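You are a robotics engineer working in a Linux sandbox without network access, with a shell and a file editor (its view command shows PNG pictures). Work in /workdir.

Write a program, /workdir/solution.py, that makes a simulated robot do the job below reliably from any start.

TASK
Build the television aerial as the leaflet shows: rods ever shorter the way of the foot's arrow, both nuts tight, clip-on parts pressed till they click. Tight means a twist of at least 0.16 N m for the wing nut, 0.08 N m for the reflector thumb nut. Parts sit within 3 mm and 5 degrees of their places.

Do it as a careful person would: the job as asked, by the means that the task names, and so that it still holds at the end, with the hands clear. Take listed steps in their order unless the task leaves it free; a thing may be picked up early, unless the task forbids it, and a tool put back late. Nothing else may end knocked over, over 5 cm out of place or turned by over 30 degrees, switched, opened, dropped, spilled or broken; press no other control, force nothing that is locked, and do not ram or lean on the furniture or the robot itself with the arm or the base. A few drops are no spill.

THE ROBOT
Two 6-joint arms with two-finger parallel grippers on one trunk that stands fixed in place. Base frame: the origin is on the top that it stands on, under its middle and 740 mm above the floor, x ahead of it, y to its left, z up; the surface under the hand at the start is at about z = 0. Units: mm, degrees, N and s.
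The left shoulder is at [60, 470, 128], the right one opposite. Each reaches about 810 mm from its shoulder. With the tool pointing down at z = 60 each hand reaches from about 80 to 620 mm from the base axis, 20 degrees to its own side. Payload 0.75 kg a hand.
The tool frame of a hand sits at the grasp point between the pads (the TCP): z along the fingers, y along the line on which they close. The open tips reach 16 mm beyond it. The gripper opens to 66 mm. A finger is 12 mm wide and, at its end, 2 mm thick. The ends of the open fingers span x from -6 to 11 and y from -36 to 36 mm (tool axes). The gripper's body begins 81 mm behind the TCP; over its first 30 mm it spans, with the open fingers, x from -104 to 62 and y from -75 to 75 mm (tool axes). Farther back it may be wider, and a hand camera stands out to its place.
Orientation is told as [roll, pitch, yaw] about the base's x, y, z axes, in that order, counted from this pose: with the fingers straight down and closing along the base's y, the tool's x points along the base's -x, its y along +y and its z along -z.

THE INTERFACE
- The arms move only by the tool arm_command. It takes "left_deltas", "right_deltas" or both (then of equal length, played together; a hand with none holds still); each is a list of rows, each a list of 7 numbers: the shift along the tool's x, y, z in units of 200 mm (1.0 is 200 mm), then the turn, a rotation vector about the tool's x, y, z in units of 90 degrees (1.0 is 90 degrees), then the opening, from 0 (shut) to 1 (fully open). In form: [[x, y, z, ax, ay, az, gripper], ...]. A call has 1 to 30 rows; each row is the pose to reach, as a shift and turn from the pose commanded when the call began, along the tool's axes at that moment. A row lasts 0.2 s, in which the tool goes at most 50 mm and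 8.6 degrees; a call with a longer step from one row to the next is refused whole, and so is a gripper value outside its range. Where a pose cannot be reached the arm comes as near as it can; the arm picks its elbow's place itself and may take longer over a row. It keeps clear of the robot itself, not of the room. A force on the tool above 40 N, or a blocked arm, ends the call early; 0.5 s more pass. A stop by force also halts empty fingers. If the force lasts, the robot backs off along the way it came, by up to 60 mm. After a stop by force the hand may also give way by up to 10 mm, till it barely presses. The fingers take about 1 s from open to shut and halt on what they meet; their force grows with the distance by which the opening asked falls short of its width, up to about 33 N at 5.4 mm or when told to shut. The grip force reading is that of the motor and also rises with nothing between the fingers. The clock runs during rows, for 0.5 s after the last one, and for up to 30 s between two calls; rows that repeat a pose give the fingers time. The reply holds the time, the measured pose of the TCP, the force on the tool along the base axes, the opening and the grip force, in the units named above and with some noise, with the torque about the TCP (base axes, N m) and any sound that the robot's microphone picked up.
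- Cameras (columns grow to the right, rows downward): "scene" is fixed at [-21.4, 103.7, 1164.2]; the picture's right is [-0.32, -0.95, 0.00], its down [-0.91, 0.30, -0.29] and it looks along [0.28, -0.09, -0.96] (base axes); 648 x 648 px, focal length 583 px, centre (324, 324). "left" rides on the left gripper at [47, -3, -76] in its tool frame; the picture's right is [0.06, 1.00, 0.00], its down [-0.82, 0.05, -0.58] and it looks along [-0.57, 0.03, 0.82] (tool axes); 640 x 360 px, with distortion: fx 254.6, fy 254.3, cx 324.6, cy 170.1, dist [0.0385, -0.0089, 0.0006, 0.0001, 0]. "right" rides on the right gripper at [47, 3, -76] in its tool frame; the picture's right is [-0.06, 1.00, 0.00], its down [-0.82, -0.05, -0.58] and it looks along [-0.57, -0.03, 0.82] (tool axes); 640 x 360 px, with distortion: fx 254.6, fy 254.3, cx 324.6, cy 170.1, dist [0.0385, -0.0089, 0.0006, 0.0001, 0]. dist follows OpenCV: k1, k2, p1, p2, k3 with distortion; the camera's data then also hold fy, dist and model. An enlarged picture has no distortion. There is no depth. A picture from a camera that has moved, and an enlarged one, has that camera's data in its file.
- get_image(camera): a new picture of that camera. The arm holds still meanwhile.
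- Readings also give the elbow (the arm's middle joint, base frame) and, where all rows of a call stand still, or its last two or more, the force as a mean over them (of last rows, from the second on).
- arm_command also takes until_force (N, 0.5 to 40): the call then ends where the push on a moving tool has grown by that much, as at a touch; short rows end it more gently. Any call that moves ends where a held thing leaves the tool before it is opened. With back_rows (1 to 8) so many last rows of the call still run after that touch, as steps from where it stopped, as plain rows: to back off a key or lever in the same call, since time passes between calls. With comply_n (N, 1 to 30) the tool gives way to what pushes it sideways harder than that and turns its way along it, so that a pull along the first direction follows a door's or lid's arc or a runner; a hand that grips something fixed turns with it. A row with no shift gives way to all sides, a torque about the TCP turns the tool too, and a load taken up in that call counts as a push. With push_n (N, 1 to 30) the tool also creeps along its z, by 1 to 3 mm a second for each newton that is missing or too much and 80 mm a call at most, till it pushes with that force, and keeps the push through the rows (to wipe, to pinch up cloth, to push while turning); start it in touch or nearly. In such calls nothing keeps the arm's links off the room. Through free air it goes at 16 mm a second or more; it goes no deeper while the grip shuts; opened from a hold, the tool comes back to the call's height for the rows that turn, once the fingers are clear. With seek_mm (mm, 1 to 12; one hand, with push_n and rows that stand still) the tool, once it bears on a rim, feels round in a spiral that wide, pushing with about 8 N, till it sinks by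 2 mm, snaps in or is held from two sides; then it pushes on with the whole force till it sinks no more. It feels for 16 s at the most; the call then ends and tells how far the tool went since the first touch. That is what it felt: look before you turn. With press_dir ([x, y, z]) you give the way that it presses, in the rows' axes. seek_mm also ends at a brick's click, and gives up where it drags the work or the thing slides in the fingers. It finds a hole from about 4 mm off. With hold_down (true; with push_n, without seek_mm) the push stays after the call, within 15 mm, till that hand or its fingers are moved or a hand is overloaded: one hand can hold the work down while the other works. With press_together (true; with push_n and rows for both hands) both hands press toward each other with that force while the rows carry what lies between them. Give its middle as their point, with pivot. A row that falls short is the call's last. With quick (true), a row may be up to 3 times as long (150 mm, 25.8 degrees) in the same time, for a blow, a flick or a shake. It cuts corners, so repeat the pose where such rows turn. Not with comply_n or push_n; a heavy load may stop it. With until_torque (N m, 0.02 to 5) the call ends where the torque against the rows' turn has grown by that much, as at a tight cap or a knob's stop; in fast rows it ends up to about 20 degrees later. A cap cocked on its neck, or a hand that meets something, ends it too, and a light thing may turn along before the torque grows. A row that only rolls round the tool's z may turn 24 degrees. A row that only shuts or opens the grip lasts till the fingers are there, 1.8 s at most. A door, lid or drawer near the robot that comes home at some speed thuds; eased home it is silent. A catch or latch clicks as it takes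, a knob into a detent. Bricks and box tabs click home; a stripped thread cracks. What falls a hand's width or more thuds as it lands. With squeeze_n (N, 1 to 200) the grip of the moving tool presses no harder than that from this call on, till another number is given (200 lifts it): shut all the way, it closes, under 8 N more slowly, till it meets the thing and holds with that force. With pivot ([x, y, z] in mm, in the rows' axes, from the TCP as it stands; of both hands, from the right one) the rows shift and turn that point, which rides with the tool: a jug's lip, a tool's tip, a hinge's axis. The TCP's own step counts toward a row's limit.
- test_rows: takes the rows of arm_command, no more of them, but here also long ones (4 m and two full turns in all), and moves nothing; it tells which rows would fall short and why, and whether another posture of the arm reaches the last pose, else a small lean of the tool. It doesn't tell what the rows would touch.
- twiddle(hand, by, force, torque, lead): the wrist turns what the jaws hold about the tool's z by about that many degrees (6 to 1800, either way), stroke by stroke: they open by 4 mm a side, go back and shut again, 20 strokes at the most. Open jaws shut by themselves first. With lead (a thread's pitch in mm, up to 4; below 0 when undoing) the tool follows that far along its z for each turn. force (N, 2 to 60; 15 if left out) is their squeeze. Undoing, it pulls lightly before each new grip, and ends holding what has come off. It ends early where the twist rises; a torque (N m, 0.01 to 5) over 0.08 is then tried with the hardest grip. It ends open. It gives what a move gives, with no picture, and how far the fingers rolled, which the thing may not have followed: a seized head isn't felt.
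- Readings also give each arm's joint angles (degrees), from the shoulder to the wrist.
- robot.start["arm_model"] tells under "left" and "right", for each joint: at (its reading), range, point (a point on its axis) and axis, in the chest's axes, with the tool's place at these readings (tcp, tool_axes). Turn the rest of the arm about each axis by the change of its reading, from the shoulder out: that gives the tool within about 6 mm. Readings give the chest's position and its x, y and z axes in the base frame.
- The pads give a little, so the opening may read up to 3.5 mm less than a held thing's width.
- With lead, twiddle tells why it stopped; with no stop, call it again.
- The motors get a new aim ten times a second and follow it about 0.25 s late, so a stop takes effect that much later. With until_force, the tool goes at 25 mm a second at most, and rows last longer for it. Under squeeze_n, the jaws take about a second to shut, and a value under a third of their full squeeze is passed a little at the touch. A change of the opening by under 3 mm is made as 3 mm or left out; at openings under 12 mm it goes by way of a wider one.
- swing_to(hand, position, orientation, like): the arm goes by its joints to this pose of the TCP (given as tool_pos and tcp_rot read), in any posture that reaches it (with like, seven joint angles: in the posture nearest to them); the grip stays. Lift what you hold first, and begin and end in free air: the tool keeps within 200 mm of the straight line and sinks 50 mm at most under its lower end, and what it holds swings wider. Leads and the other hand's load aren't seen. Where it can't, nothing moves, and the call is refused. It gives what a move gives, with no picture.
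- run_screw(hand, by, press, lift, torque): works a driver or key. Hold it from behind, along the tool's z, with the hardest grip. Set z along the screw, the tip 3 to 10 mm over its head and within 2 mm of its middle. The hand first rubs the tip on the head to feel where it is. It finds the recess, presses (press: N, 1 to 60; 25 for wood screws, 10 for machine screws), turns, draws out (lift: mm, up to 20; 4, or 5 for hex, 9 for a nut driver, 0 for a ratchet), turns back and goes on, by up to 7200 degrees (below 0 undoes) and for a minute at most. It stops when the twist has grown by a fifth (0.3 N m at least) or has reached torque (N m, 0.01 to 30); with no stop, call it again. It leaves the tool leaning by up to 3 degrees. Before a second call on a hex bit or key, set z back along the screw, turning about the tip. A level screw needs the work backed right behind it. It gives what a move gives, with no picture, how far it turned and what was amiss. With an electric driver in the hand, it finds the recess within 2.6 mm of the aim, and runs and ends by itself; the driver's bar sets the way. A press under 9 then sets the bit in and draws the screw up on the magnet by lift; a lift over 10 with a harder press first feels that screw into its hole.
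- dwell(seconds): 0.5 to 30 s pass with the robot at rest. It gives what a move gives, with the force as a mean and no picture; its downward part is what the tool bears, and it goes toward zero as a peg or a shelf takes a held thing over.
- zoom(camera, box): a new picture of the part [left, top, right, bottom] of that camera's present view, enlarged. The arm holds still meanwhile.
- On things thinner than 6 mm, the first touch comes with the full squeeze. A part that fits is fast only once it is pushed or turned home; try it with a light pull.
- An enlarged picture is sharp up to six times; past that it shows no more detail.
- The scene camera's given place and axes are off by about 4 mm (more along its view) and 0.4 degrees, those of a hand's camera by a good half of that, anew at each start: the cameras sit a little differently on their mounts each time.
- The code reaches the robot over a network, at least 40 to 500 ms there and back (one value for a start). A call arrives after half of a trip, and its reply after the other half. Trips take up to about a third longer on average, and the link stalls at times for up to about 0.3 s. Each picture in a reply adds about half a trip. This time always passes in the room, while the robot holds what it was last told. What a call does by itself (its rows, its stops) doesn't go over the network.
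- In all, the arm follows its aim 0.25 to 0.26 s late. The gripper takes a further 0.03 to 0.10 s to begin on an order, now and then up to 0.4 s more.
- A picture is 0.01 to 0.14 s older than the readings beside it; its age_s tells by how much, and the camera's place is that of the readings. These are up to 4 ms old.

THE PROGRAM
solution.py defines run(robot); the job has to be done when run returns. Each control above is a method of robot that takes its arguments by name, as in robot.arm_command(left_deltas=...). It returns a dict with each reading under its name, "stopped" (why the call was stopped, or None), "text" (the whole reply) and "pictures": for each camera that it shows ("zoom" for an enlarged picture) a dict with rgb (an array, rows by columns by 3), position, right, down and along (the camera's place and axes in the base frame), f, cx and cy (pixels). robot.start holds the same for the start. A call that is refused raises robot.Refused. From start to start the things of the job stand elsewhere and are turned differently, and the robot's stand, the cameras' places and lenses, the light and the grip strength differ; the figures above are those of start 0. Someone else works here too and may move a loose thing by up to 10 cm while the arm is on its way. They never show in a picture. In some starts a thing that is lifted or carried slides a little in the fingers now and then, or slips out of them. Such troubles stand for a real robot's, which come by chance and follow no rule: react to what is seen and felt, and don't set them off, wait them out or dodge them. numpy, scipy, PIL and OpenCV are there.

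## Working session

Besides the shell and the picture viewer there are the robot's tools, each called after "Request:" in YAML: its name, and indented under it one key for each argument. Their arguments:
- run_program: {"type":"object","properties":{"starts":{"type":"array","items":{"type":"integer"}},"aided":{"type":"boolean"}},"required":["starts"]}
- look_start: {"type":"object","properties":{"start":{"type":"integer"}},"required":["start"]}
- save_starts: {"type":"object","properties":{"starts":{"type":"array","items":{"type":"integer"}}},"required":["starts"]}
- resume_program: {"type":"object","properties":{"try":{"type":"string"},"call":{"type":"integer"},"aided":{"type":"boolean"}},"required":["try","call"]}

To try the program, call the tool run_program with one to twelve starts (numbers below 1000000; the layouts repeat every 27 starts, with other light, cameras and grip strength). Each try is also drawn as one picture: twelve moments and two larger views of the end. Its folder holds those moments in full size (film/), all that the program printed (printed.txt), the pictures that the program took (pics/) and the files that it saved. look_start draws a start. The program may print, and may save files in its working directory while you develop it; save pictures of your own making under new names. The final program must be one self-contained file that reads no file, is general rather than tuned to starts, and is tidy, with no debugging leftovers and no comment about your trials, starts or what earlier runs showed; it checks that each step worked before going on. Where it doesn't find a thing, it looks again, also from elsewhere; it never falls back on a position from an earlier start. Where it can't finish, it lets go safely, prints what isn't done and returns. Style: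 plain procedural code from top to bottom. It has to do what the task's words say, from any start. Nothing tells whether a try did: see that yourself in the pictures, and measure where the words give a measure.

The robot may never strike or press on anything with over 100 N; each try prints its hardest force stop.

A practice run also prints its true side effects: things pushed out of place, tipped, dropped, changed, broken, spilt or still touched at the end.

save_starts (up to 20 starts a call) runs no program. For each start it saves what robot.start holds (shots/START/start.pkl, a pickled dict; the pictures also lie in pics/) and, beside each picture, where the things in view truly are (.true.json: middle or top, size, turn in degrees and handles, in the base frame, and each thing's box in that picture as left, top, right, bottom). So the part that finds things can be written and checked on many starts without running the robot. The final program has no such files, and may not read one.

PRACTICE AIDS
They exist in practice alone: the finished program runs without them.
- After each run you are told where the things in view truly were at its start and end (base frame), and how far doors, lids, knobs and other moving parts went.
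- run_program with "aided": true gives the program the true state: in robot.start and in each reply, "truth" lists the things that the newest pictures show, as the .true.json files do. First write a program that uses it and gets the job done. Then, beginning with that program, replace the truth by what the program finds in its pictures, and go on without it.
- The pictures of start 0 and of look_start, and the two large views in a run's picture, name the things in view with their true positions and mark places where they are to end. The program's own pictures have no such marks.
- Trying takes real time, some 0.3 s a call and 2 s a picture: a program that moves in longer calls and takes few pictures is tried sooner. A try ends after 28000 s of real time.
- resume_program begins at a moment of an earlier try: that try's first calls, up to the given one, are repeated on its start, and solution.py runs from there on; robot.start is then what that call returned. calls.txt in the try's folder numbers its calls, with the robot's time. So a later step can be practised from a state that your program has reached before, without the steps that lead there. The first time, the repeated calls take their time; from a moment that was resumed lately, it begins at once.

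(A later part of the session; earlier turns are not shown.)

```bash
cd /workdir && cat src/50_arm.py src/60_look.py; cat exp/collect.py tools/build.py tools/dev.py tools/mock.py tools/fit005.py
```

```text
# ---------------------------------------------------------------- moving the arms
# Poses are true ones in the room; joint angles are as the motors read them.

RIG = {}
FULL_WIDTH = 66.0
STICKING = np.array([0.15, 0.55, 0.35, 0.1, 0.1, 0.15])       # degrees by which friction holds each joint back
STIFFNESS = np.array([43.0, 265.0, 227.0, 10.0, 37.0, 10.4])  # N m per radian
MODEL_SPREAD = np.array([3.0] * 6 + [0.5] * 3 + [8, 8, 2, 0.2, 0.2, 0.2] + [2, 2, 2, 0.3, 0.3, 0.3])


class Trouble(Exception):
    """A step has not worked."""


def small_pose(six):
    return pose(six[:3], cv2.Rodrigues(np.radians(six[3:]))[0])


def joint_errors(model, q):
    """What the joints truly stand at beyond their readings: a fixed part, and a droop under the arm's weight."""
    upper, fore = np.sin(np.radians(q[..., 1] + 11)), np.sin(np.radians(q[..., 1] + q[..., 2]))
    tool, none = np.sin(np.radians(q[..., 1] + q[..., 2] + q[..., 4])), np.zeros_like(upper)
    droop = [none, model[6] * (0.6 * upper + 0.4 * fore), model[7] * fore, none, model[8] * tool, none]
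    return model[:6] + np.stack(droop, -1)


def modelled_pose(hand, q, model):
    return small_pose(model[9:15]) @ links(hand, q + joint_errors(model, q))[-1] @ small_pose(model[15:])


def pose_for(hand, q):
    return ARM[hand]["trim"] @ modelled_pose(hand, q, ARM[hand]["model"])


def joints_for(hand, T):
    model = ARM[hand]["model"]
    q = posture(hand, inv(ARM[hand]["trim"] @ small_pose(model[9:15])) @ T @ inv(small_pose(model[15:])))
    return q - joint_errors(model, q - joint_errors(model, q))


def update_pose(hand):
    arm = ARM[hand]
    arm["T"] = pose_for(hand, arm["q"])
    if arm["held"]:
        WORLD[arm["held"]]["T"] = arm["T"] @ arm["grip"]


def take_readings(reply):
    RIG["reply"] = reply
    for hand, arm in ARM.items():
        arm["q"] = posture(hand, tool_pose(reply[hand + "_tool_pos"], reply[hand + "_tcp_rot"]))
        arm["width"] = reply[hand + "_grip_width"]
        arm["force"] = np.array(reply.get(hand + "_mean force", reply[hand + "_wrist_force"]))
        arm["torque"] = np.array(reply[hand + "_ft_torque"])
        update_pose(hand)
    return reply


def connect(robot):
    RIG["robot"] = robot
    for hand, arm in ARM.items():
        arm.update(model=np.zeros(len(MODEL_SPREAD)), trim=np.eye(4), held=None, opening=FULL_WIDTH, known=False,
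                   bias=np.array([0, 0.55, 0.5, 0, 0.1, 0]), way=np.zeros(6), samples=[])
    take_readings(robot.start)
    for hand, arm in ARM.items():
        arm.update(goal=arm["q"], sent=arm["q"] - arm["bias"])
        arm["mount"] = inv(arm["T"]) @ camera_pose(robot.start["pictures"][hand])


def play(hand, commands, **options):
    """Sends joint commands as rows of tool poses, with rows in between where a step is too long."""
    arm = ARM[hand]
    while len(commands):
        start, rows = links(hand, arm["sent"])[-1], []
        q, T = arm["sent"], start
        while len(commands) and len(rows) < 30:
            mm, degrees = gap(T, links(hand, commands[0])[-1])
            only_roll = np.allclose(q[:5], commands[0][:5])
            parts = int(max(mm / 40, degrees / (22 if only_roll else 7.5))) + 1
            q = q + (commands[0] - q) / parts
            commands = commands[1:] if parts == 1 else commands
            T = links(hand, q)[-1]
            step = inv(start) @ T
            rows.append([*(step[:3, 3] / 200), *(rotvec(step) / (np.pi / 2)), arm["opening"] / FULL_WIDTH])
            if gap(start, T)[1] > 150:
                break
        reply = take_readings(RIG["robot"].arm_command(**{hand + "_deltas": rows}, **options))
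        arm["sent"] = q
        if reply["stopped"]:
            arm.update(goal=arm["q"], sent=arm["q"] - arm["bias"], way=np.zeros(6), known=False)
            raise Trouble(f"the {hand} arm was stopped: {reply['stopped']}")


def follow(hand, postures, rest=1):
    """Leads the joints through the postures, each a little ahead by what friction holds back."""
    arm, commands = ARM[hand], []
    turned = arm["goal"]
    for q in postures:
        moved = np.abs(q - turned) > 0.1
        arm["way"], turned = np.where(moved, np.sign(q - turned), arm["way"]), np.where(moved, q, turned)
        commands.append(q - arm["bias"] + STICKING * arm["way"])
    arm["goal"] = postures[-1]
    play(hand, commands + commands[-1:] * rest)


def line_postures(hand, start, end, pace):
    mm, degrees = gap(start, end)
    count = int(max(mm, 4 * degrees) / pace) + 1
    return list(joints_for(hand, np.array([between(start, end, (i + 1) / count) for i in range(count)])))


def move(hand, T, pace=8.0, rest=1):
    """Goes to T in a straight line, at pace mm a row."""
    postures = line_postures(hand, pose_for(hand, ARM[hand]["goal"]), T, pace)
    if joint_room(np.array(postures)).min() < -4:
        raise Trouble(f"the {hand} arm does not reach that far")
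    follow(hand, postures, rest)


def settle(hand, T, across=0.45, along=1.2, point=(0, 0, 12), axis=EZ, tries=10):
    """Works the tool onto T, till the point (tool frame) is within so many mm across and along the axis."""
    arm, q = ARM[hand], joints_for(hand, T)
    if np.abs(q - arm["goal"]).max() > 0.02:
        move(hand, T, 4.0)
    for _ in range(tries):
        miss = apply(T, point) - apply(arm["T"], point)
        aside = miss - axis * (miss @ axis)
        if np.linalg.norm(aside) < across and abs(miss @ axis) < along and gap(T, arm["T"])[1] < 0.8:
            return True
        rough = abs(miss @ axis) >= along or gap(T, arm["T"])[1] >= 0.8
        error = (q if rough else joints_for(hand, shifted(arm["T"], aside))) - arm["q"]
        if np.abs(error).max() > 3:
            return False
        back = rough & (np.abs(error) > 0.15) & (np.sign(error) != arm["way"])
        arm["way"] = np.where(back, np.sign(error), arm["way"])
        arm["bias"] = np.clip(arm["bias"] - np.where(back, 0, 0.8 * error), -2, 2.5)
        follow(hand, [q])
    return False


def set_fingers(hand, width, **options):
    arm = ARM[hand]
    arm["opening"] = float(np.clip(width, 0, FULL_WIDTH))
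    play(hand, [arm["sent"]] * 2, **options)


def regain_command(hand):
    """After a stop, the pose that the arm is told to hold is unknown: tells it one anew, in free air."""
    arm = ARM[hand]
    q = arm["q"] - arm["bias"]
    T = links(hand, q)[-1]
    try:
        reply = take_readings(RIG["robot"].swing_to(hand=hand, position=T[:3, 3].tolist(), like=np.insert(q, 2, 0).tolist(),
                                                    orientation=tool_angles(T).tolist()))
    except RIG["robot"].Refused:
        return
    arm.update(goal=arm["q"], sent=q, way=np.zeros(6), known=not reply["stopped"])


def joint_line(hand, a, b, spacing):
    """Postures from a to b, so close that no part of the hand or its load goes further than spacing."""
    arm = ARM[hand]
    lever = max(110, WORLD[arm["held"]]["shape"]["radius"]) if arm["held"] else 110
    poses = links(hand, np.linspace(a, b, 5))[-1]
    length = sum(mm + lever * np.radians(degrees) for mm, degrees in map(gap, poses, poses[1:]))
    return np.linspace(a, b, int(length / spacing) + 2)[1:]


def others_arm(hand):
    other = ARM[OTHER[hand]]
    return arm_bodies(OTHER[hand]) + ([WORLD[other["held"]]] if other["held"] else [])


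def route_is_free(hand, route, margin):
    """Whether the arm and its load keep the margin all the way; near both ends less will do."""
    arm = ARM[hand]
    obstacles, other = standing() + fixtures(), others_arm(hand)
    qs = np.vstack([joint_line(hand, a, b, 14) for a, b in zip(route, route[1:])])
    poses = pose_for(hand, qs)
    for i in np.argsort(np.arange(len(qs)) * 0.618 % 1):
        T, from_end = poses[i], 14 * min(i + 1, len(qs) - 1 - i)
        room = min(margin, 1 + 0.25 * from_end)
        load = [body_at(T @ arm["grip"], WORLD[arm["held"]]["shape"])] if arm["held"] else []
        mine = finger_bodies(T, arm["width"]) + [body_at(T, PALM)] + link_bodies(hand, qs[i]) + load
        if (not hand_fits(hand, T, arm["width"], obstacles, room, room) or clearance(mine, other, 2 * room) < 2 * room
                or load and (lowest(load[0]) < room or clearance(load, obstacles + mine[3:5], room) < room)):
            return False
    return True


def raised(hand, q, rise, inward):
    """The posture with the wrist higher and nearer to the shoulder, and the tool as level as it was."""
    T = links(hand, q)[-1]
    toward = unit((SHOULDER[hand] - T[:3, 3]) * [1, 1, 0])
    return np.clip(posture(hand, shifted(T, rise * EZ + inward * toward)), JOINT_RANGE[:, 0] + 1, JOINT_RANGE[:, 1] - 1)


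def find_route(hand, start, end):
    detours = [(0, 0), (50, 0), (100, 30), (160, 70), (60, 100), (220, 140), (140, 200), (120, -70)]
    ends = [[[raised(hand, q, *detour)] if any(detour) else [] for detour in detours] for q in (start, end)]
    routes = [[start] + a + b + [end] for a, b in itertools.product(*ends)]
    routes += [[start] + a + [np.r_[a[0][:5], end[5]]] + b + [end] for a, b in zip(ends[0][1:], ends[1][1:])]
    routes += [[start] + a + [np.r_[b[0][:5], start[5]]] + b + [end] for a, b in zip(ends[0][1:], ends[1][1:])]
    routes.sort(key=lambda route: np.abs(np.diff(route, axis=0))[:, :3].sum())
    for margin in (22, 10):
        for route in routes:
            if route_is_free(hand, route, margin):
                return route
    return None


def travel(hand, T):
    """Takes the hand through free air to T; the other arm makes way if it has to."""
    arm = ARM[hand]
    if not arm["known"]:
        regain_command(hand)
    arm["trim"] = np.eye(4)
    update_pose(hand)
    end = joints_for(hand, T)
    if np.abs(end - arm["goal"]).max() < 0.5:
        return
    route = find_route(hand, arm["goal"], end)
    if route is None and not resting(OTHER[hand]) and not ARM[OTHER[hand]]["held"] and not RIG.get("making way"):
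        RIG["making way"] = True
        try:
            rest(OTHER[hand])
        finally:
            RIG["making way"] = False
        route = find_route(hand, arm["goal"], end)
    if route is None:
        raise Trouble(f"the {hand} arm has no free way")
    postures = []
    for a, b in zip(route, route[1:]):
        shares = np.linspace(0, 1, len(joint_line(hand, a, b, 24 if arm["held"] else 32)) + 3)[1:]
        postures += [a + (b - a) * (0.5 - 0.5 * np.cos(np.pi * t)) for t in shares]
    follow(hand, postures, 2)
    if np.abs(arm["q"] - end).max() > 4:
        arm.update(goal=arm["q"], sent=arm["q"] - arm["bias"], known=False)
        raise Trouble(f"the {hand} arm has not arrived")
    arm["bias"] = arm["bias"] + 0.6 * (arm["q"] - end)


def rest_posture(hand):
    return np.array([-8.0, -42.0, 122.0, 0.0, 95.0, 0.0])


def resting(hand):
    return np.abs(ARM[hand]["goal"] - rest_posture(hand)).max() < 3


def rest(hand):
    if not resting(hand):
        travel(hand, modelled_pose(hand, rest_posture(hand), ARM[hand]["model"]))


# ---------------------------------------------------------------- taking pictures

SCENE = {}   # the fixed camera
BENCH = np.array([(x, y, z) for x in (10, 620) for y in (-700, 600) for z in (0, 60)], float)


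def zoom(camera, box):
    return RIG["robot"].zoom(camera=camera, box=[round(float(edge), 1) for edge in box])["pictures"]["zoom"]


def scene_view(points=BENCH, scale=3):
    """The fixed camera's view of all the points, pieced together from enlarged pictures."""
    whole, side = RIG["robot"].start["pictures"]["scene"], 648 // scale
    centre = np.array([whole["cx"], whole["cy"]])
    pixels = project({"f": whole["f"], "centre": centre}, apply(inv(SCENE["T"]), points))
    low, high = np.clip(pixels.min(0), 0, 640).astype(int), np.clip(pixels.max(0) + 1, 8, 648).astype(int)
    hull, size = cv2.convexHull(pixels.astype(np.float32)), np.maximum(high - low, 8) * scale
    image = np.zeros((size[1], size[0], 3), np.uint8)
    for corner in itertools.product(*(np.minimum(range(a, max(b, a + 1), side), 648 - side) for a, b in zip(low, high))):
        square = np.float32(corner + side * np.array([(0, 0), (1, 0), (1, 1), (0, 1)]))
        if cv2.intersectConvexConvex(hull, square)[0] > 0:
            tile = zoom("scene", [*corner, *square[2]])
            gain = whole["f"] * scale / tile["f"]
            shift = (centre - low) * scale - 0.5 - gain * (np.array([tile["cx"], tile["cy"]]) - 0.5)
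            cv2.warpAffine(tile["rgb"], np.c_[gain * np.eye(2), np.round(shift, 2)], tuple(size.tolist()), image,
                           cv2.INTER_NEAREST, cv2.BORDER_TRANSPARENT)
    cx, cy = (centre - low) * scale
    view = make_view({"rgb": image, "f": whole["f"] * scale, "cx": cx, "cy": cy}, SCENE)
    view["blind"] = arm_bodies("left") + arm_bodies("right") + fixtures()
    return view


def hand_camera(hand):
    arm = ARM[hand]
    return {"T": arm["T"] @ arm["mount"], "hand": hand, "q": arm["q"]}


def hand_view(camera, aim=None, size=None):
    """A hand camera's view of so many mm round the aim, or all that it sees."""
    box = [0, 0, 640, 360]
    if aim is not None:
        local = apply(inv(camera["T"]), aim)
        flat = local[:2] / max(local[2], 1)
        pixel = np.array([324.6, 170.1]) + 254.5 * flat * (1 + 0.035 * min(flat @ flat, 2))
        half = np.clip(0.5 * size * 254.5 / max(local[2], 1), 30, 180) * np.array([16 / 9, 1])
        pixel = np.clip(pixel, half, np.array([640, 360]) - half)
        box = [*(pixel - half), *(pixel + half)]
    view = make_view(zoom(camera["hand"], box), camera)
    view["blind"] = [dict(body, halo=1.0) for hand in HANDS for body in arm_bodies(hand)[:2]]
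    view["blind"] += arm_bodies(OTHER[camera["hand"]])[2:] + fixtures()
    return view


def viewpoints(hand, aim, distances, elevations):
    """The reachable tool poses from which the hand's camera has the aim between the open fingers."""
    arm, poses = ARM[hand], []
    ray = inv(arm["mount"] @ pose(R=rot(EX, 8)))
    for distance, elevation, azimuth in itertools.product(distances, elevations, range(0, 360, 20)):
        back = rot(EZ, azimuth) @ rot(EY, -elevation) @ EX
        T = frame(aim + distance * back, rot(EZ, azimuth) @ EY, -back)
        poses.append(T @ joint_turn(2, np.arange(0, 360, 30)) @ ray)
    poses = np.concatenate(poses)
    qs = joints_for(hand, poses)
    cost = np.abs(qs - arm["q"]) @ [1, 1, 1, 0.5, 0.5, 0.2] + 8 * np.maximum(15 - joint_room(qs), 0) + 1.5 * np.abs(qs[:, 3])
    return [poses[i] for i in np.argsort(cost) if joint_room(qs[i]) > 3]


def in_sight(eye, points, bodies):
    free = np.ones(len(points), bool)
    for body in bodies:
        free &= ~hidden(points, eye, body, -0.3)
    return free


def go_and_look(hand, aim, distances=(270,), elevations=(70, 55)):
    """Takes the hand to where its camera sees the aim from above. Tells whether there is such a place."""
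    if ARM[hand]["opening"] < FULL_WIDTH and not ARM[hand]["held"]:
        set_fingers(hand, FULL_WIDTH)
    obstacles = standing() + fixtures()
    for T in viewpoints(hand, aim, distances, elevations)[:60]:
        if (T[2, 3] > 135 and hand_fits(hand, T, FULL_WIDTH, obstacles, 30)
                and in_sight((T @ ARM[hand]["mount"])[:3, 3], np.array([aim + 30 * EZ]), fixtures()).all()):
            travel(hand, T)
            return True
    return False

import pickle,time
def slim(v):
    return dict(image=np.uint8(np.clip(v['image']+.5,0,255)),f=v['f'],centre=v['centre'],faint=v['faint'],T=v['camera']['T'],arms={h:{k:ARM[h][k] for k in('q','width','T','mount')} for h in HANDS})
def run(robot):
    t=time.time(); connect(robot); SCENE['T']=camera_pose(robot.start['pictures']['scene'])
    y0=-70
    WORLD['leaflet']=body_at(pose((515,y0,0),rot(EZ,-90)),make_shape([prism([(0, 6), (153, 260), (153, 0), (0, 0)], 0, -400, 400, "white")],8))
    for h in HANDS: rest(h)
    D={'scene':slim(scene_view()),'views':[]}
    print('scene',time.time()-t)
    for h in HANDS:
        s=-SIDE[h]
        for aim in ((365,y0+s*90),(380,s*300+y0/2),(380,s*440+y0),(190,s*300),(200,s*60)):
            if go_and_look(h,np.array([*aim,10.])):
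                set_fingers(h,66)
                c=hand_camera(h)
                D['views'].append((h,aim,slim(hand_view(c,np.array([*aim,10.]),270))))
            else: print('no view',h,aim)
        for w in (66,30):
            set_fingers(h,w); c=hand_camera(h); D['views'].append((h,'fingers',slim(hand_view(c,apply(ARM[h]['T'],(0,0,0)),70))))
        set_fingers(h,66)
        rest(h)
    print('all',round(time.time()-t),round(time.process_time()))
    pickle.dump(D,open('survey.pkl','wb'))
"""build.py [extra.py ...]: concatenates src/*.py (dims baked in) and the extra files into solution.py"""
import sys,glob,re,json
D=json.load(open('/workdir/dims.json'))
def bake(m):
    v=round(float(D.get(m.group(1),m.group(2))),1); return str(int(v)) if v==int(v) else str(v)
s=''.join(open(f).read() for f in sorted(glob.glob('/workdir/src/*.py'))+sys.argv[1:])
s=re.sub(r"P\('(\w+)', *(-?[\d.]+)\)",bake,s)
compile(s,'solution.py','exec'); open('/workdir/solution.py','w').write(s); print(len(s.splitlines()),'lines')
import sys,os,json,pickle,glob,time
sys.path.insert(0,'/workdir/tools')
from sheet import sheet
DIMS=json.load(open('/workdir/dims.json')) if os.path.exists('/workdir/dims.json') else {}
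USED={}
def P(name,v):
    v=DIMS.get(name,v); USED[name]=v; return v
for _f in sorted(glob.glob('/workdir/src/*.py')): exec(compile(open(_f).read(),_f,'exec'))
np.set_printoptions(precision=2,suppress=True,linewidth=200)
def draw(view,bodies,others=(),gamma=0.7,most=1500):
    im=(255*(np.clip(view['image'][...,::-1],0,255)/255.)**gamma).astype(np.uint8).copy()
    for b in bodies:
        i,px,n,d=outline(view,b,list(bodies)+list(others),most)
        for u,v in np.round(px).astype(int): im[v,u]=(255,0,255)
    return im
from dev import *
class Mock:
    """A robot that goes where it is told; pictures are blank."""
    class Refused(Exception): pass
    def __init__(s,n):
        s.start=pickle.load(open(f'/workdir/shots/{n}/start.pkl','rb')); s.n=0; s.rows=0
        s.T={h:tool_pose(s.start[h+'_tool_pos'],s.start[h+'_tcp_rot']) for h in HANDS}; s.w={h:66. for h in HANDS}
    def reply(s):
        r={'stopped':None,'text':'','pictures':{}}; s.n+=1
        for h in HANDS:
            T=links(h,posture(h,s.T[h])+[0,.55,.5,0,.1,0])[-1]
            r.update({h+'_tool_pos':T[:3,3],h+'_tcp_rot':tool_angles(T),h+'_grip_width':s.w[h],h+'_wrist_force':[0,0,0],h+'_ft_torque':[0,0,0]})
        return r
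    def swing_to(s,hand,position,orientation,like): s.T[hand]=tool_pose(position,orientation); return s.reply()
    def arm_command(s,**k):
        for h in HANDS:
            T0=s.T[h]
            for r in k.get(h+'_deltas',[]):
                T=T0@pose(np.array(r[:3])*200,cv2.Rodrigues(np.array(r[3:6])*np.pi/2)[0]); g=gap(T,s.T[h]); s.rows+=1
                assert g[0]<=50 and (g[1]<=8.6 or g[0]<.01 and g[1]<24),g
                s.T[h]=T; s.w[h]=66*r[6]
        return s.reply()
    def zoom(s,camera,box):
        p=dict(s.start['pictures'][camera]); H,W=p['rgb'].shape[:2]; k=W/(box[2]-box[0])
        p.update(rgb=cv2.warpAffine(p['rgb'],np.array([[k,0,(.5-box[0])*k-.5],[0,k,(.5-box[1])*k-.5]]),(W,H)),f=p['f']*k,cx=(p['cx']-box[0])*k,cy=(p['cy']-box[1])*k)
        return {'pictures':{'zoom':p}}
import sys; sys.path.insert(0,'/workdir/tools')
from start1 import *
from ba import *
B=start1_bodies(); BB=list(B.values())
fing=[make_shape(finger_pieces(s)) for s in(1,-1)]
D=pickle.load(open('runs/004_start1/tiles.pkl','rb')); C=pickle.load(open('runs/004_start1/close.pkl','rb'))
scam={'T':camera_pose(D['scene'])}
SV=[make_view(p,scam) for p in D['tiles']]
ties=[tie(None,scam,6,0.5)]
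fit(SV,[B[n] for n in('foot','boom','lid','dipole','red','orange','balun')],[scam],ties,search=20)
SV=[make_view(p,scam) for p in C]+SV[::2]
L=pickle.load(open('runs/005_start1/survey.pkl','rb'))[:64]
st=[]
for l in L:
    if l['tag']=='wide':
        h=l['hand']; r=l['reply']; T=tool_pose(r[h+'_tool_pos'],r[h+'_tcp_rot']); cam={'T':camera_pose(l['pic'])}
        st.append(dict(cam=cam,read=cam['T'].copy(),views=[],hand=h,reply=r,mount=inv(T)@cam['T']))
    p=l['pic']; s=st[-1]
    # paint the fingers out by treating them as occluders that ride with the camera
    v=make_view(p,s['cam']); s['views'].append(v); v['tag']=l['tag']; v['st']=s
import dev
_outline=dev.outline
def outl(view,body,others=(),most=300,border=4):
    others=list(others)
    if 'st' in view:
        T=view['camera']['T']@inv(view['st']['mount'])
        others+=[{'T':T@pose(EY*s*33),'shape':f,'halo':2.5} for s,f in zip((1,-1),fing)]
    return _outline(view,body,others,most,border)
dev.outline=outl
for s in st:
    v=s['views'][0]; res=[]
    for roll in(-4,-2,0,2,4):
        s['cam']['T']=s['read']@pose(R=rot(EZ,roll))
        O=[outl(v,b,BB,60) for b in BB]; px=np.vstack([o[1] for o in O]); n=np.vstack([o[2] for o in O])
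        sh=best_shift(v,px,n,35); s['cam']['T']=s['cam']['T']@pose(R=rot(EY,-np.degrees(sh[0]/300))@rot(EX,np.degrees(sh[1]/300)))
        fit([v],BB,[s['cam']],[tie(None,s['cam'],15,5)],rounds=(14,10,6,3),most=80)
        res.append((sum(b['matched']*b['seen'] for b in BB)/sum(b['seen'] for b in BB),s['cam']['T'].copy()))
    m,s['cam']['T']=max(res,key=lambda r:r[0])
    ties.append(tie(None,s['cam'],15,5))
    print(s['hand'],round(m,2),end='; ')
for n,b in B.items(): ties.append(tie(None,b,*(((.4,.4,.05),(.02,.02,.1)) if n in('board','foot') else ((.4,.4,.4),(.2,.2,.3)) if n not in('mast','wing nut') else (.6,3))))
V=SV+[v for s in st for v in s['views']]; free=[scam]+[s['cam'] for s in st]+BB
fit(V,free=free,bodies=BB,ties=ties,rounds=(12,8,6,4,3))
print({n:round(b['matched'],2) for n,b in B.items()})
out=[]
for s in st:
    T=s['cam']['T']@inv(s['mount']); R=s['read']@inv(s['mount'])
    print(s['hand'],np.array(s['reply'][s['hand']+'_joint angles']),(T[:3,3]-R[:3,3]),np.degrees(rotvec(T@inv(R))),np.degrees(rotvec(inv(R)@T)))
    out.append((s['hand'],s['reply'],s['cam']['T'],s['mount']))
pickle.dump(out,open('/workdir/cal005.pkl','wb'))
ims=[dev.draw(v,BB) for v in V[len(SV):] if v['tag']!='wide']
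pickle.dump(([v['tag'] for v in V[len(SV):] if v['tag']!='wide'],ims),open('/tmp/ims.pkl','wb'))
```

View /workdir/start0/pics/000_scene.png

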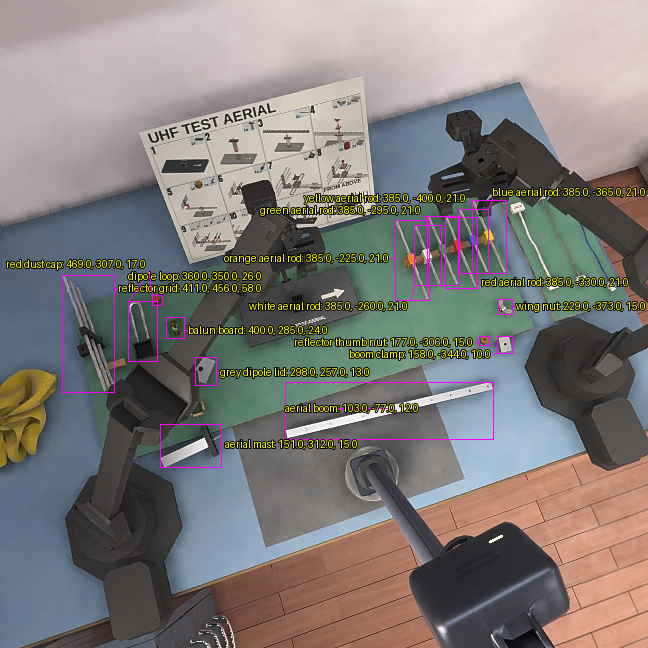

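```bash
cd /workdir && cat tools/sheet.py tools/start1.py; mkdir -p /tmp/v; cat > /tmp/a.py <<'E'
import sys; sys.path.insert(0,'/workdir/tools')
from dev import *
for n in (9,14,16,5,2,11):
    D=pickle.load(open(f'runs/011_start{n}/survey.pkl','rb'))
    print(n,D['scene']['image'].shape,D['scene']['faint'],[(h,a if a=='fingers' else tuple(a),round(v['f']),round(v['faint'],3)) for h,a,v in D['views']])
    cv2.imwrite(f'/tmp/v/scene{n}.png',D['scene']['image'][...,::-1])
    ims=[v['image'][...,::-1] for h,a,v in D['views']]
    while len(ims)%3: ims.append(ims[0]*0)
    cv2.imwrite(f'/tmp/v/hand{n}.png',np.vstack([np.hstack(ims[i:i+3]) for i in range(0,len(ims),3)]))
E
python /tmp/a.py; ls shots/9/pics; cat shots/9/pics/*scene.true.json | head -c 2500
```

```text
import sys,os,cv2,numpy as np
def sheet(files,out,cols=3,w=640):
    ims=[]
    for f in files:
        im=cv2.imread(f) if isinstance(f,str) else f
        im=cv2.resize(im,(w,int(im.shape[0]*w/im.shape[1])),interpolation=cv2.INTER_AREA)
        if isinstance(f,str): cv2.putText(im,os.path.basename(f)[:-4],(3,14),0,0.5,(0,255,255),1)
        ims.append(im)
    rows=[]
    for i in range(0,len(ims),cols):
        r=ims[i:i+cols]; h=max(x.shape[0] for x in r)
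        R=np.zeros((h,w*cols,3),np.uint8)
        for j,x in enumerate(r): R[:x.shape[0],j*w:(j+1)*w]=x
        rows.append(R)
    cv2.imwrite(out,np.vstack(rows))
if __name__=='__main__':
    sheet(sys.argv[3:],'/workdir/pics/m.png',int(sys.argv[1]),int(sys.argv[2]))
from dev import *
def pieces(n): return rod_pieces(n) if n in RODS else PIECES[n]()
def start1_bodies():
    B={}
    def put(n,c,yaw,R=None):
        sh=make_shape(pieces(n)); R=rot(EZ,yaw)@(np.eye(3) if R is None else R)
        B[n]={'name':n,'make':lambda:pieces(n),'shape':sh,'T':pose(np.array(c)-R@sh['centre'],R)}
    put('board',(340,30,10),-90);put('foot',(365,30,28),-90);put('boom',(205,20,20.25),-90);put('clamp',(113,-293,5.5),-138);put('reflector',(388,418,58),-86)
    put('balun',(400,285,23.5),-90);put('mast',(168,307,18),142,rot(EX,83));put('wing nut',(213,-397,15),169,rot(EX,90))
    for c,y in (('red',-330),('orange',-225),('yellow',-400),('green',-295),('blue',-365),('white',-260)): put(c,(385,y,20.5),-90)
    put('thumb nut',(273,-269,15),37);put('dipole',(360,350,26),-90);put('lid',(315,285,13),-90);put('cap',(508,296,16.5),-93)
    return B
9 (1515, 1866, 3) 0.009535854 [('left', (365, 20), 352, np.float32(0.01)), ('left', (380, 265.0), 354, np.float32(0.011)), ('left', (380, 370), 360, np.float32(0.012)), ('left', (190, 300), 358, np.float32(0.01)), ('left', (200, 60), 358, np.float32(0.012)), ('left', 'fingers', 456, np.float32(0.011)), ('left', 'fingers', 456, np.float32(0.011)), ('right', (365, -160), 355, np.float32(0.011)), ('right', (380, -335.0), 356, np.float32(0.01)), ('right', (380, -510), 360, np.float32(0.011)), ('right', (190, -300), 359, np.float32(0.009)), ('right', (200, -60), 355, np.float32(0.011)), ('right', 'fingers', 456, np.float32(0.01)), ('right', 'fingers', 456,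 np.float32(0.011))]
14 (1623, 1941, 3) 0.008 [('left', (365, 20), 352, np.float32(0.016)), ('left', (380, 265.0), 357, np.float32(0.019)), ('left', (380, 370), 358, np.float32(0.019)), ('left', (190, 300), 357, np.float32(0.018)), ('left', (200, 60), 358, np.float32(0.017)), ('left', 'fingers', 455, np.float32(0.016)), ('left', 'fingers', 455, np.float32(0.017)), ('right', (365, -160), 354, np.float32(0.012)), ('right', (380, -335.0), 354, np.float32(0.011)), ('right', (380, -510), 361, np.float32(0.011)), ('right', (190, -300), 358, np.float32(0.01)), ('right', (200, -60), 355, np.float32(0.012)), ('right', 'fingers', 458, np.float32(0.012)), ('right', 'fingers', 458, np.float32(0.014))]
16 (1794, 1944, 3) 0.017199073 [('left', (365, 20), 352, np.float32(0.016)), ('left', (380, 265.0), 356, np.float32(0.015)), ('left', (380, 370), 357, np.float32(0.016)), ('left', (190, 300), 359, np.float32(0.016)), ('left', (200, 60), 358, np.float32(0.015)), ('left', 'fingers', 453, np.float32(0.014)), ('left', 'fingers', 453, np.float32(0.016)), ('right', (365, -160), 355, np.float32(0.013)), ('right', (380, -335.0), 357, np.float32(0.014)), ('right', (380, -510), 358, np.float32(0.013)), ('right', (190, -300), 359, np.float32(0.011)), ('right', (200, -60), 358, np.float32(0.011)), ('right', 'fingers', 456, np.float32(0.011)), ('right', 'fingers', 456, np.float32(0.011))]
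5 (1659, 1944, 3) 0.014405897 [('left', (365, 20), 353, np.float32(0.013)), ('left', (380, 265.0), 357, np.float32(0.014)), ('left', (380, 370), 358, np.float32(0.015)), ('left', (190, 300), 358, np.float32(0.014)), ('left', (200, 60), 359, np.float32(0.014)), ('left', 'fingers', 450, np.float32(0.013)), ('left', 'fingers', 450, np.float32(0.013)), ('right', (365, -160), 355, np.float32(0.01)), ('right', (380, -335.0), 353, np.float32(0.009)), ('right', (380, -510), 360, np.float32(0.01)), ('right', (190, -300), 361, np.float32(0.009)), ('right', (200, -60), 357, np.float32(0.011)), ('right', 'fingers', 458, np.float32(0.011)), ('right', 'fingers', 458, np.float32(0.011))]
2 (1830, 1854, 3) 0.01038162 [('left', (365, 20), 353, np.float32(0.027)), ('left', (380, 265.0), 355, np.float32(0.028)), ('left', (380, 370), 358, np.float32(0.027)), ('left', (190, 300), 358, np.float32(0.03)), ('left', (200, 60), 356, np.float32(0.026)), ('left', 'fingers', 453, np.float32(0.025)), ('left', 'fingers', 453, np.float32(0.023)), ('right', (365, -160), 355, np.float32(0.013)), ('right', (380, -335.0), 358, np.float32(0.015)), ('right', (380, -510), 359, np.float32(0.015)), ('right', (190, -300), 359, np.float32(0.013)), ('right', (200, -60), 359, np.float32(0.012)), ('right', 'fingers', 459, np.float32(0.012)), ('right', 'fingers', 459, np.float32(0.012))]
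11 (897, 1581, 3) 0.011484247 [('left', (365, 20), 353, np.float32(0.021)), ('left', (380, 265.0), 355, np.float32(0.022)), ('left', (380, 370), 359, np.float32(0.021)), ('left', (190, 300), 358, np.float32(0.019)), ('left', (200, 60), 361, np.float32(0.02)), ('left', 'fingers', 455, np.float32(0.019)), ('left', 'fingers', 455, np.float32(0.02)), ('right', (365, -160), 354, np.float32(0.009)), ('right', (380, -335.0), 357, np.float32(0.01)), ('right', (380, -510), 359, np.float32(0.011)), ('right', (190, -300), 358, np.float32(0.009)), ('right', (200, -60), 357, np.float32(0.009)), ('right', 'fingers', 456, np.float32(0.008)), ('right', 'fingers', 456, np.float32(0.009))]
000_left.json
000_left.png
000_left.true.json
000_right.json
000_right.png
000_right.true.json
000_scene.json
000_scene.png
000_scene.true.json
{"time_s": 0.0, "things": [{"name": "aerial boom", "centre": [205.0, -80.0, 20.0], "size": [420.0, 15.0, 24.0], "yaw": -90.0, "tilt": 0, "foot_top_z": [8.0, 33.0], "box": [191, 312, 316, 427]}, {"name": "boom clamp", "centre": [193.0, -529.0, 9.0], "size": [30.0, 22.0, 11.0], "yaw": -35.0, "tilt": 24, "foot_top_z": [0.0, 19.0], "box": [397, 500, 416, 515]}, {"name": "reflector grid", "centre": [360.0, 325.0, 58.0], "size": [50.0, 250.0, 100.0], "yaw": -90.0, "tilt": 0, "foot_top_z": [8.0, 108.0], "box": [144, 189, 231, 257]}, {"name": "balun board", "centre": [523.0, 182.0, 21.0], "size": [31.0, 37.0, 31.0], "yaw": -139.0, "tilt": 14, "foot_top_z": [0.0, 42.0], "box": [278, 233, 294, 249]}, {"name": "aerial mast", "centre": [205.0, 271.0, 19.0], "size": [64.0, 22.0, 121.0], "yaw": -65.0, "tilt": 89, "foot_top_z": [7.0, 30.0], "box": [135, 263, 174, 301]}, {"name": "wing nut", "centre": [256.0, -374.0, 15.0], "size": [36.0, 14.0, 17.0], "yaw": 146.0, "tilt": 90,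 "foot_top_z": [8.0, 22.0], "box": [361, 433, 380, 443]}, {"name": "red aerial rod", "centre": [385.0, -430.0, 21.0], "size": [14.0, 200.0, 25.0], "yaw": -90.0, "tilt": 0, "foot_top_z": [8.0, 33.0], "box": [402, 386, 472, 443]}, {"name": "orange aerial rod", "centre": [385.0, -325.0, 21.0], "size": [14.0, 188.0, 25.0], "yaw": -90.0, "tilt": 0, "foot_top_z": [8.0, 33.0], "box": [365, 360, 432, 410]}, {"name": "yellow aerial rod", "centre": [429.0, -536.0, 13.0], "size": [14.0, 176.0, 25.0], "yaw": -97.0, "tilt": 180, "foot_top_z": [0.0, 25.0], "box": [457, 419, 526, 464]}, {"name": "green aerial rod", "centre": [385.0, -395.0, 21.0], "size": [14.0, 164.0, 25.0], "yaw": -90.0, "tilt": 0, "foot_top_z": [8.0, 33.0], "box": [395, 381, 453, 427]}, {"name": "blue aerial rod", "centre": [385.0, -465.0, 21.0], "size": [14.0, 152.0, 25.0], "yaw": -90.0, "tilt": 0, "foot_top_z": [8.0, 33.0], "box": [424, 403, 478, 447]}, {"name": "white aerial rod", "centre": [385.0, -360.0, 21.0], "size": [14.0, 140.0, 25.0], "yaw": -90.0, "tilt": 0, "foot_top_z": [8.0, 33.0], "box": [387, 375, 436, 414]}, {"name": "reflector thumb nut", "centre": [508.0, -378.0, 15.0], "size": [16.0, 16.0, 14.0], "yaw": -70.0, "tilt": 0, "foot_top_z": [8.0, 22.0], "box": [454, 367, 463, 376]}, {"name": "dipole loop", "centre": [360.0, 250.0, 26.0], "size": [38.0, 232.0, 36.0], "yaw": -90.0, "tilt": 0, "foot_top_z": [8.0, 44.0], "box": [175, 232, 252, 277]}, {"name": "grey dipole lid", "centre": [315.0, 185.0, 13.0], "size": [43.0, 49.0, 10.0]
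```

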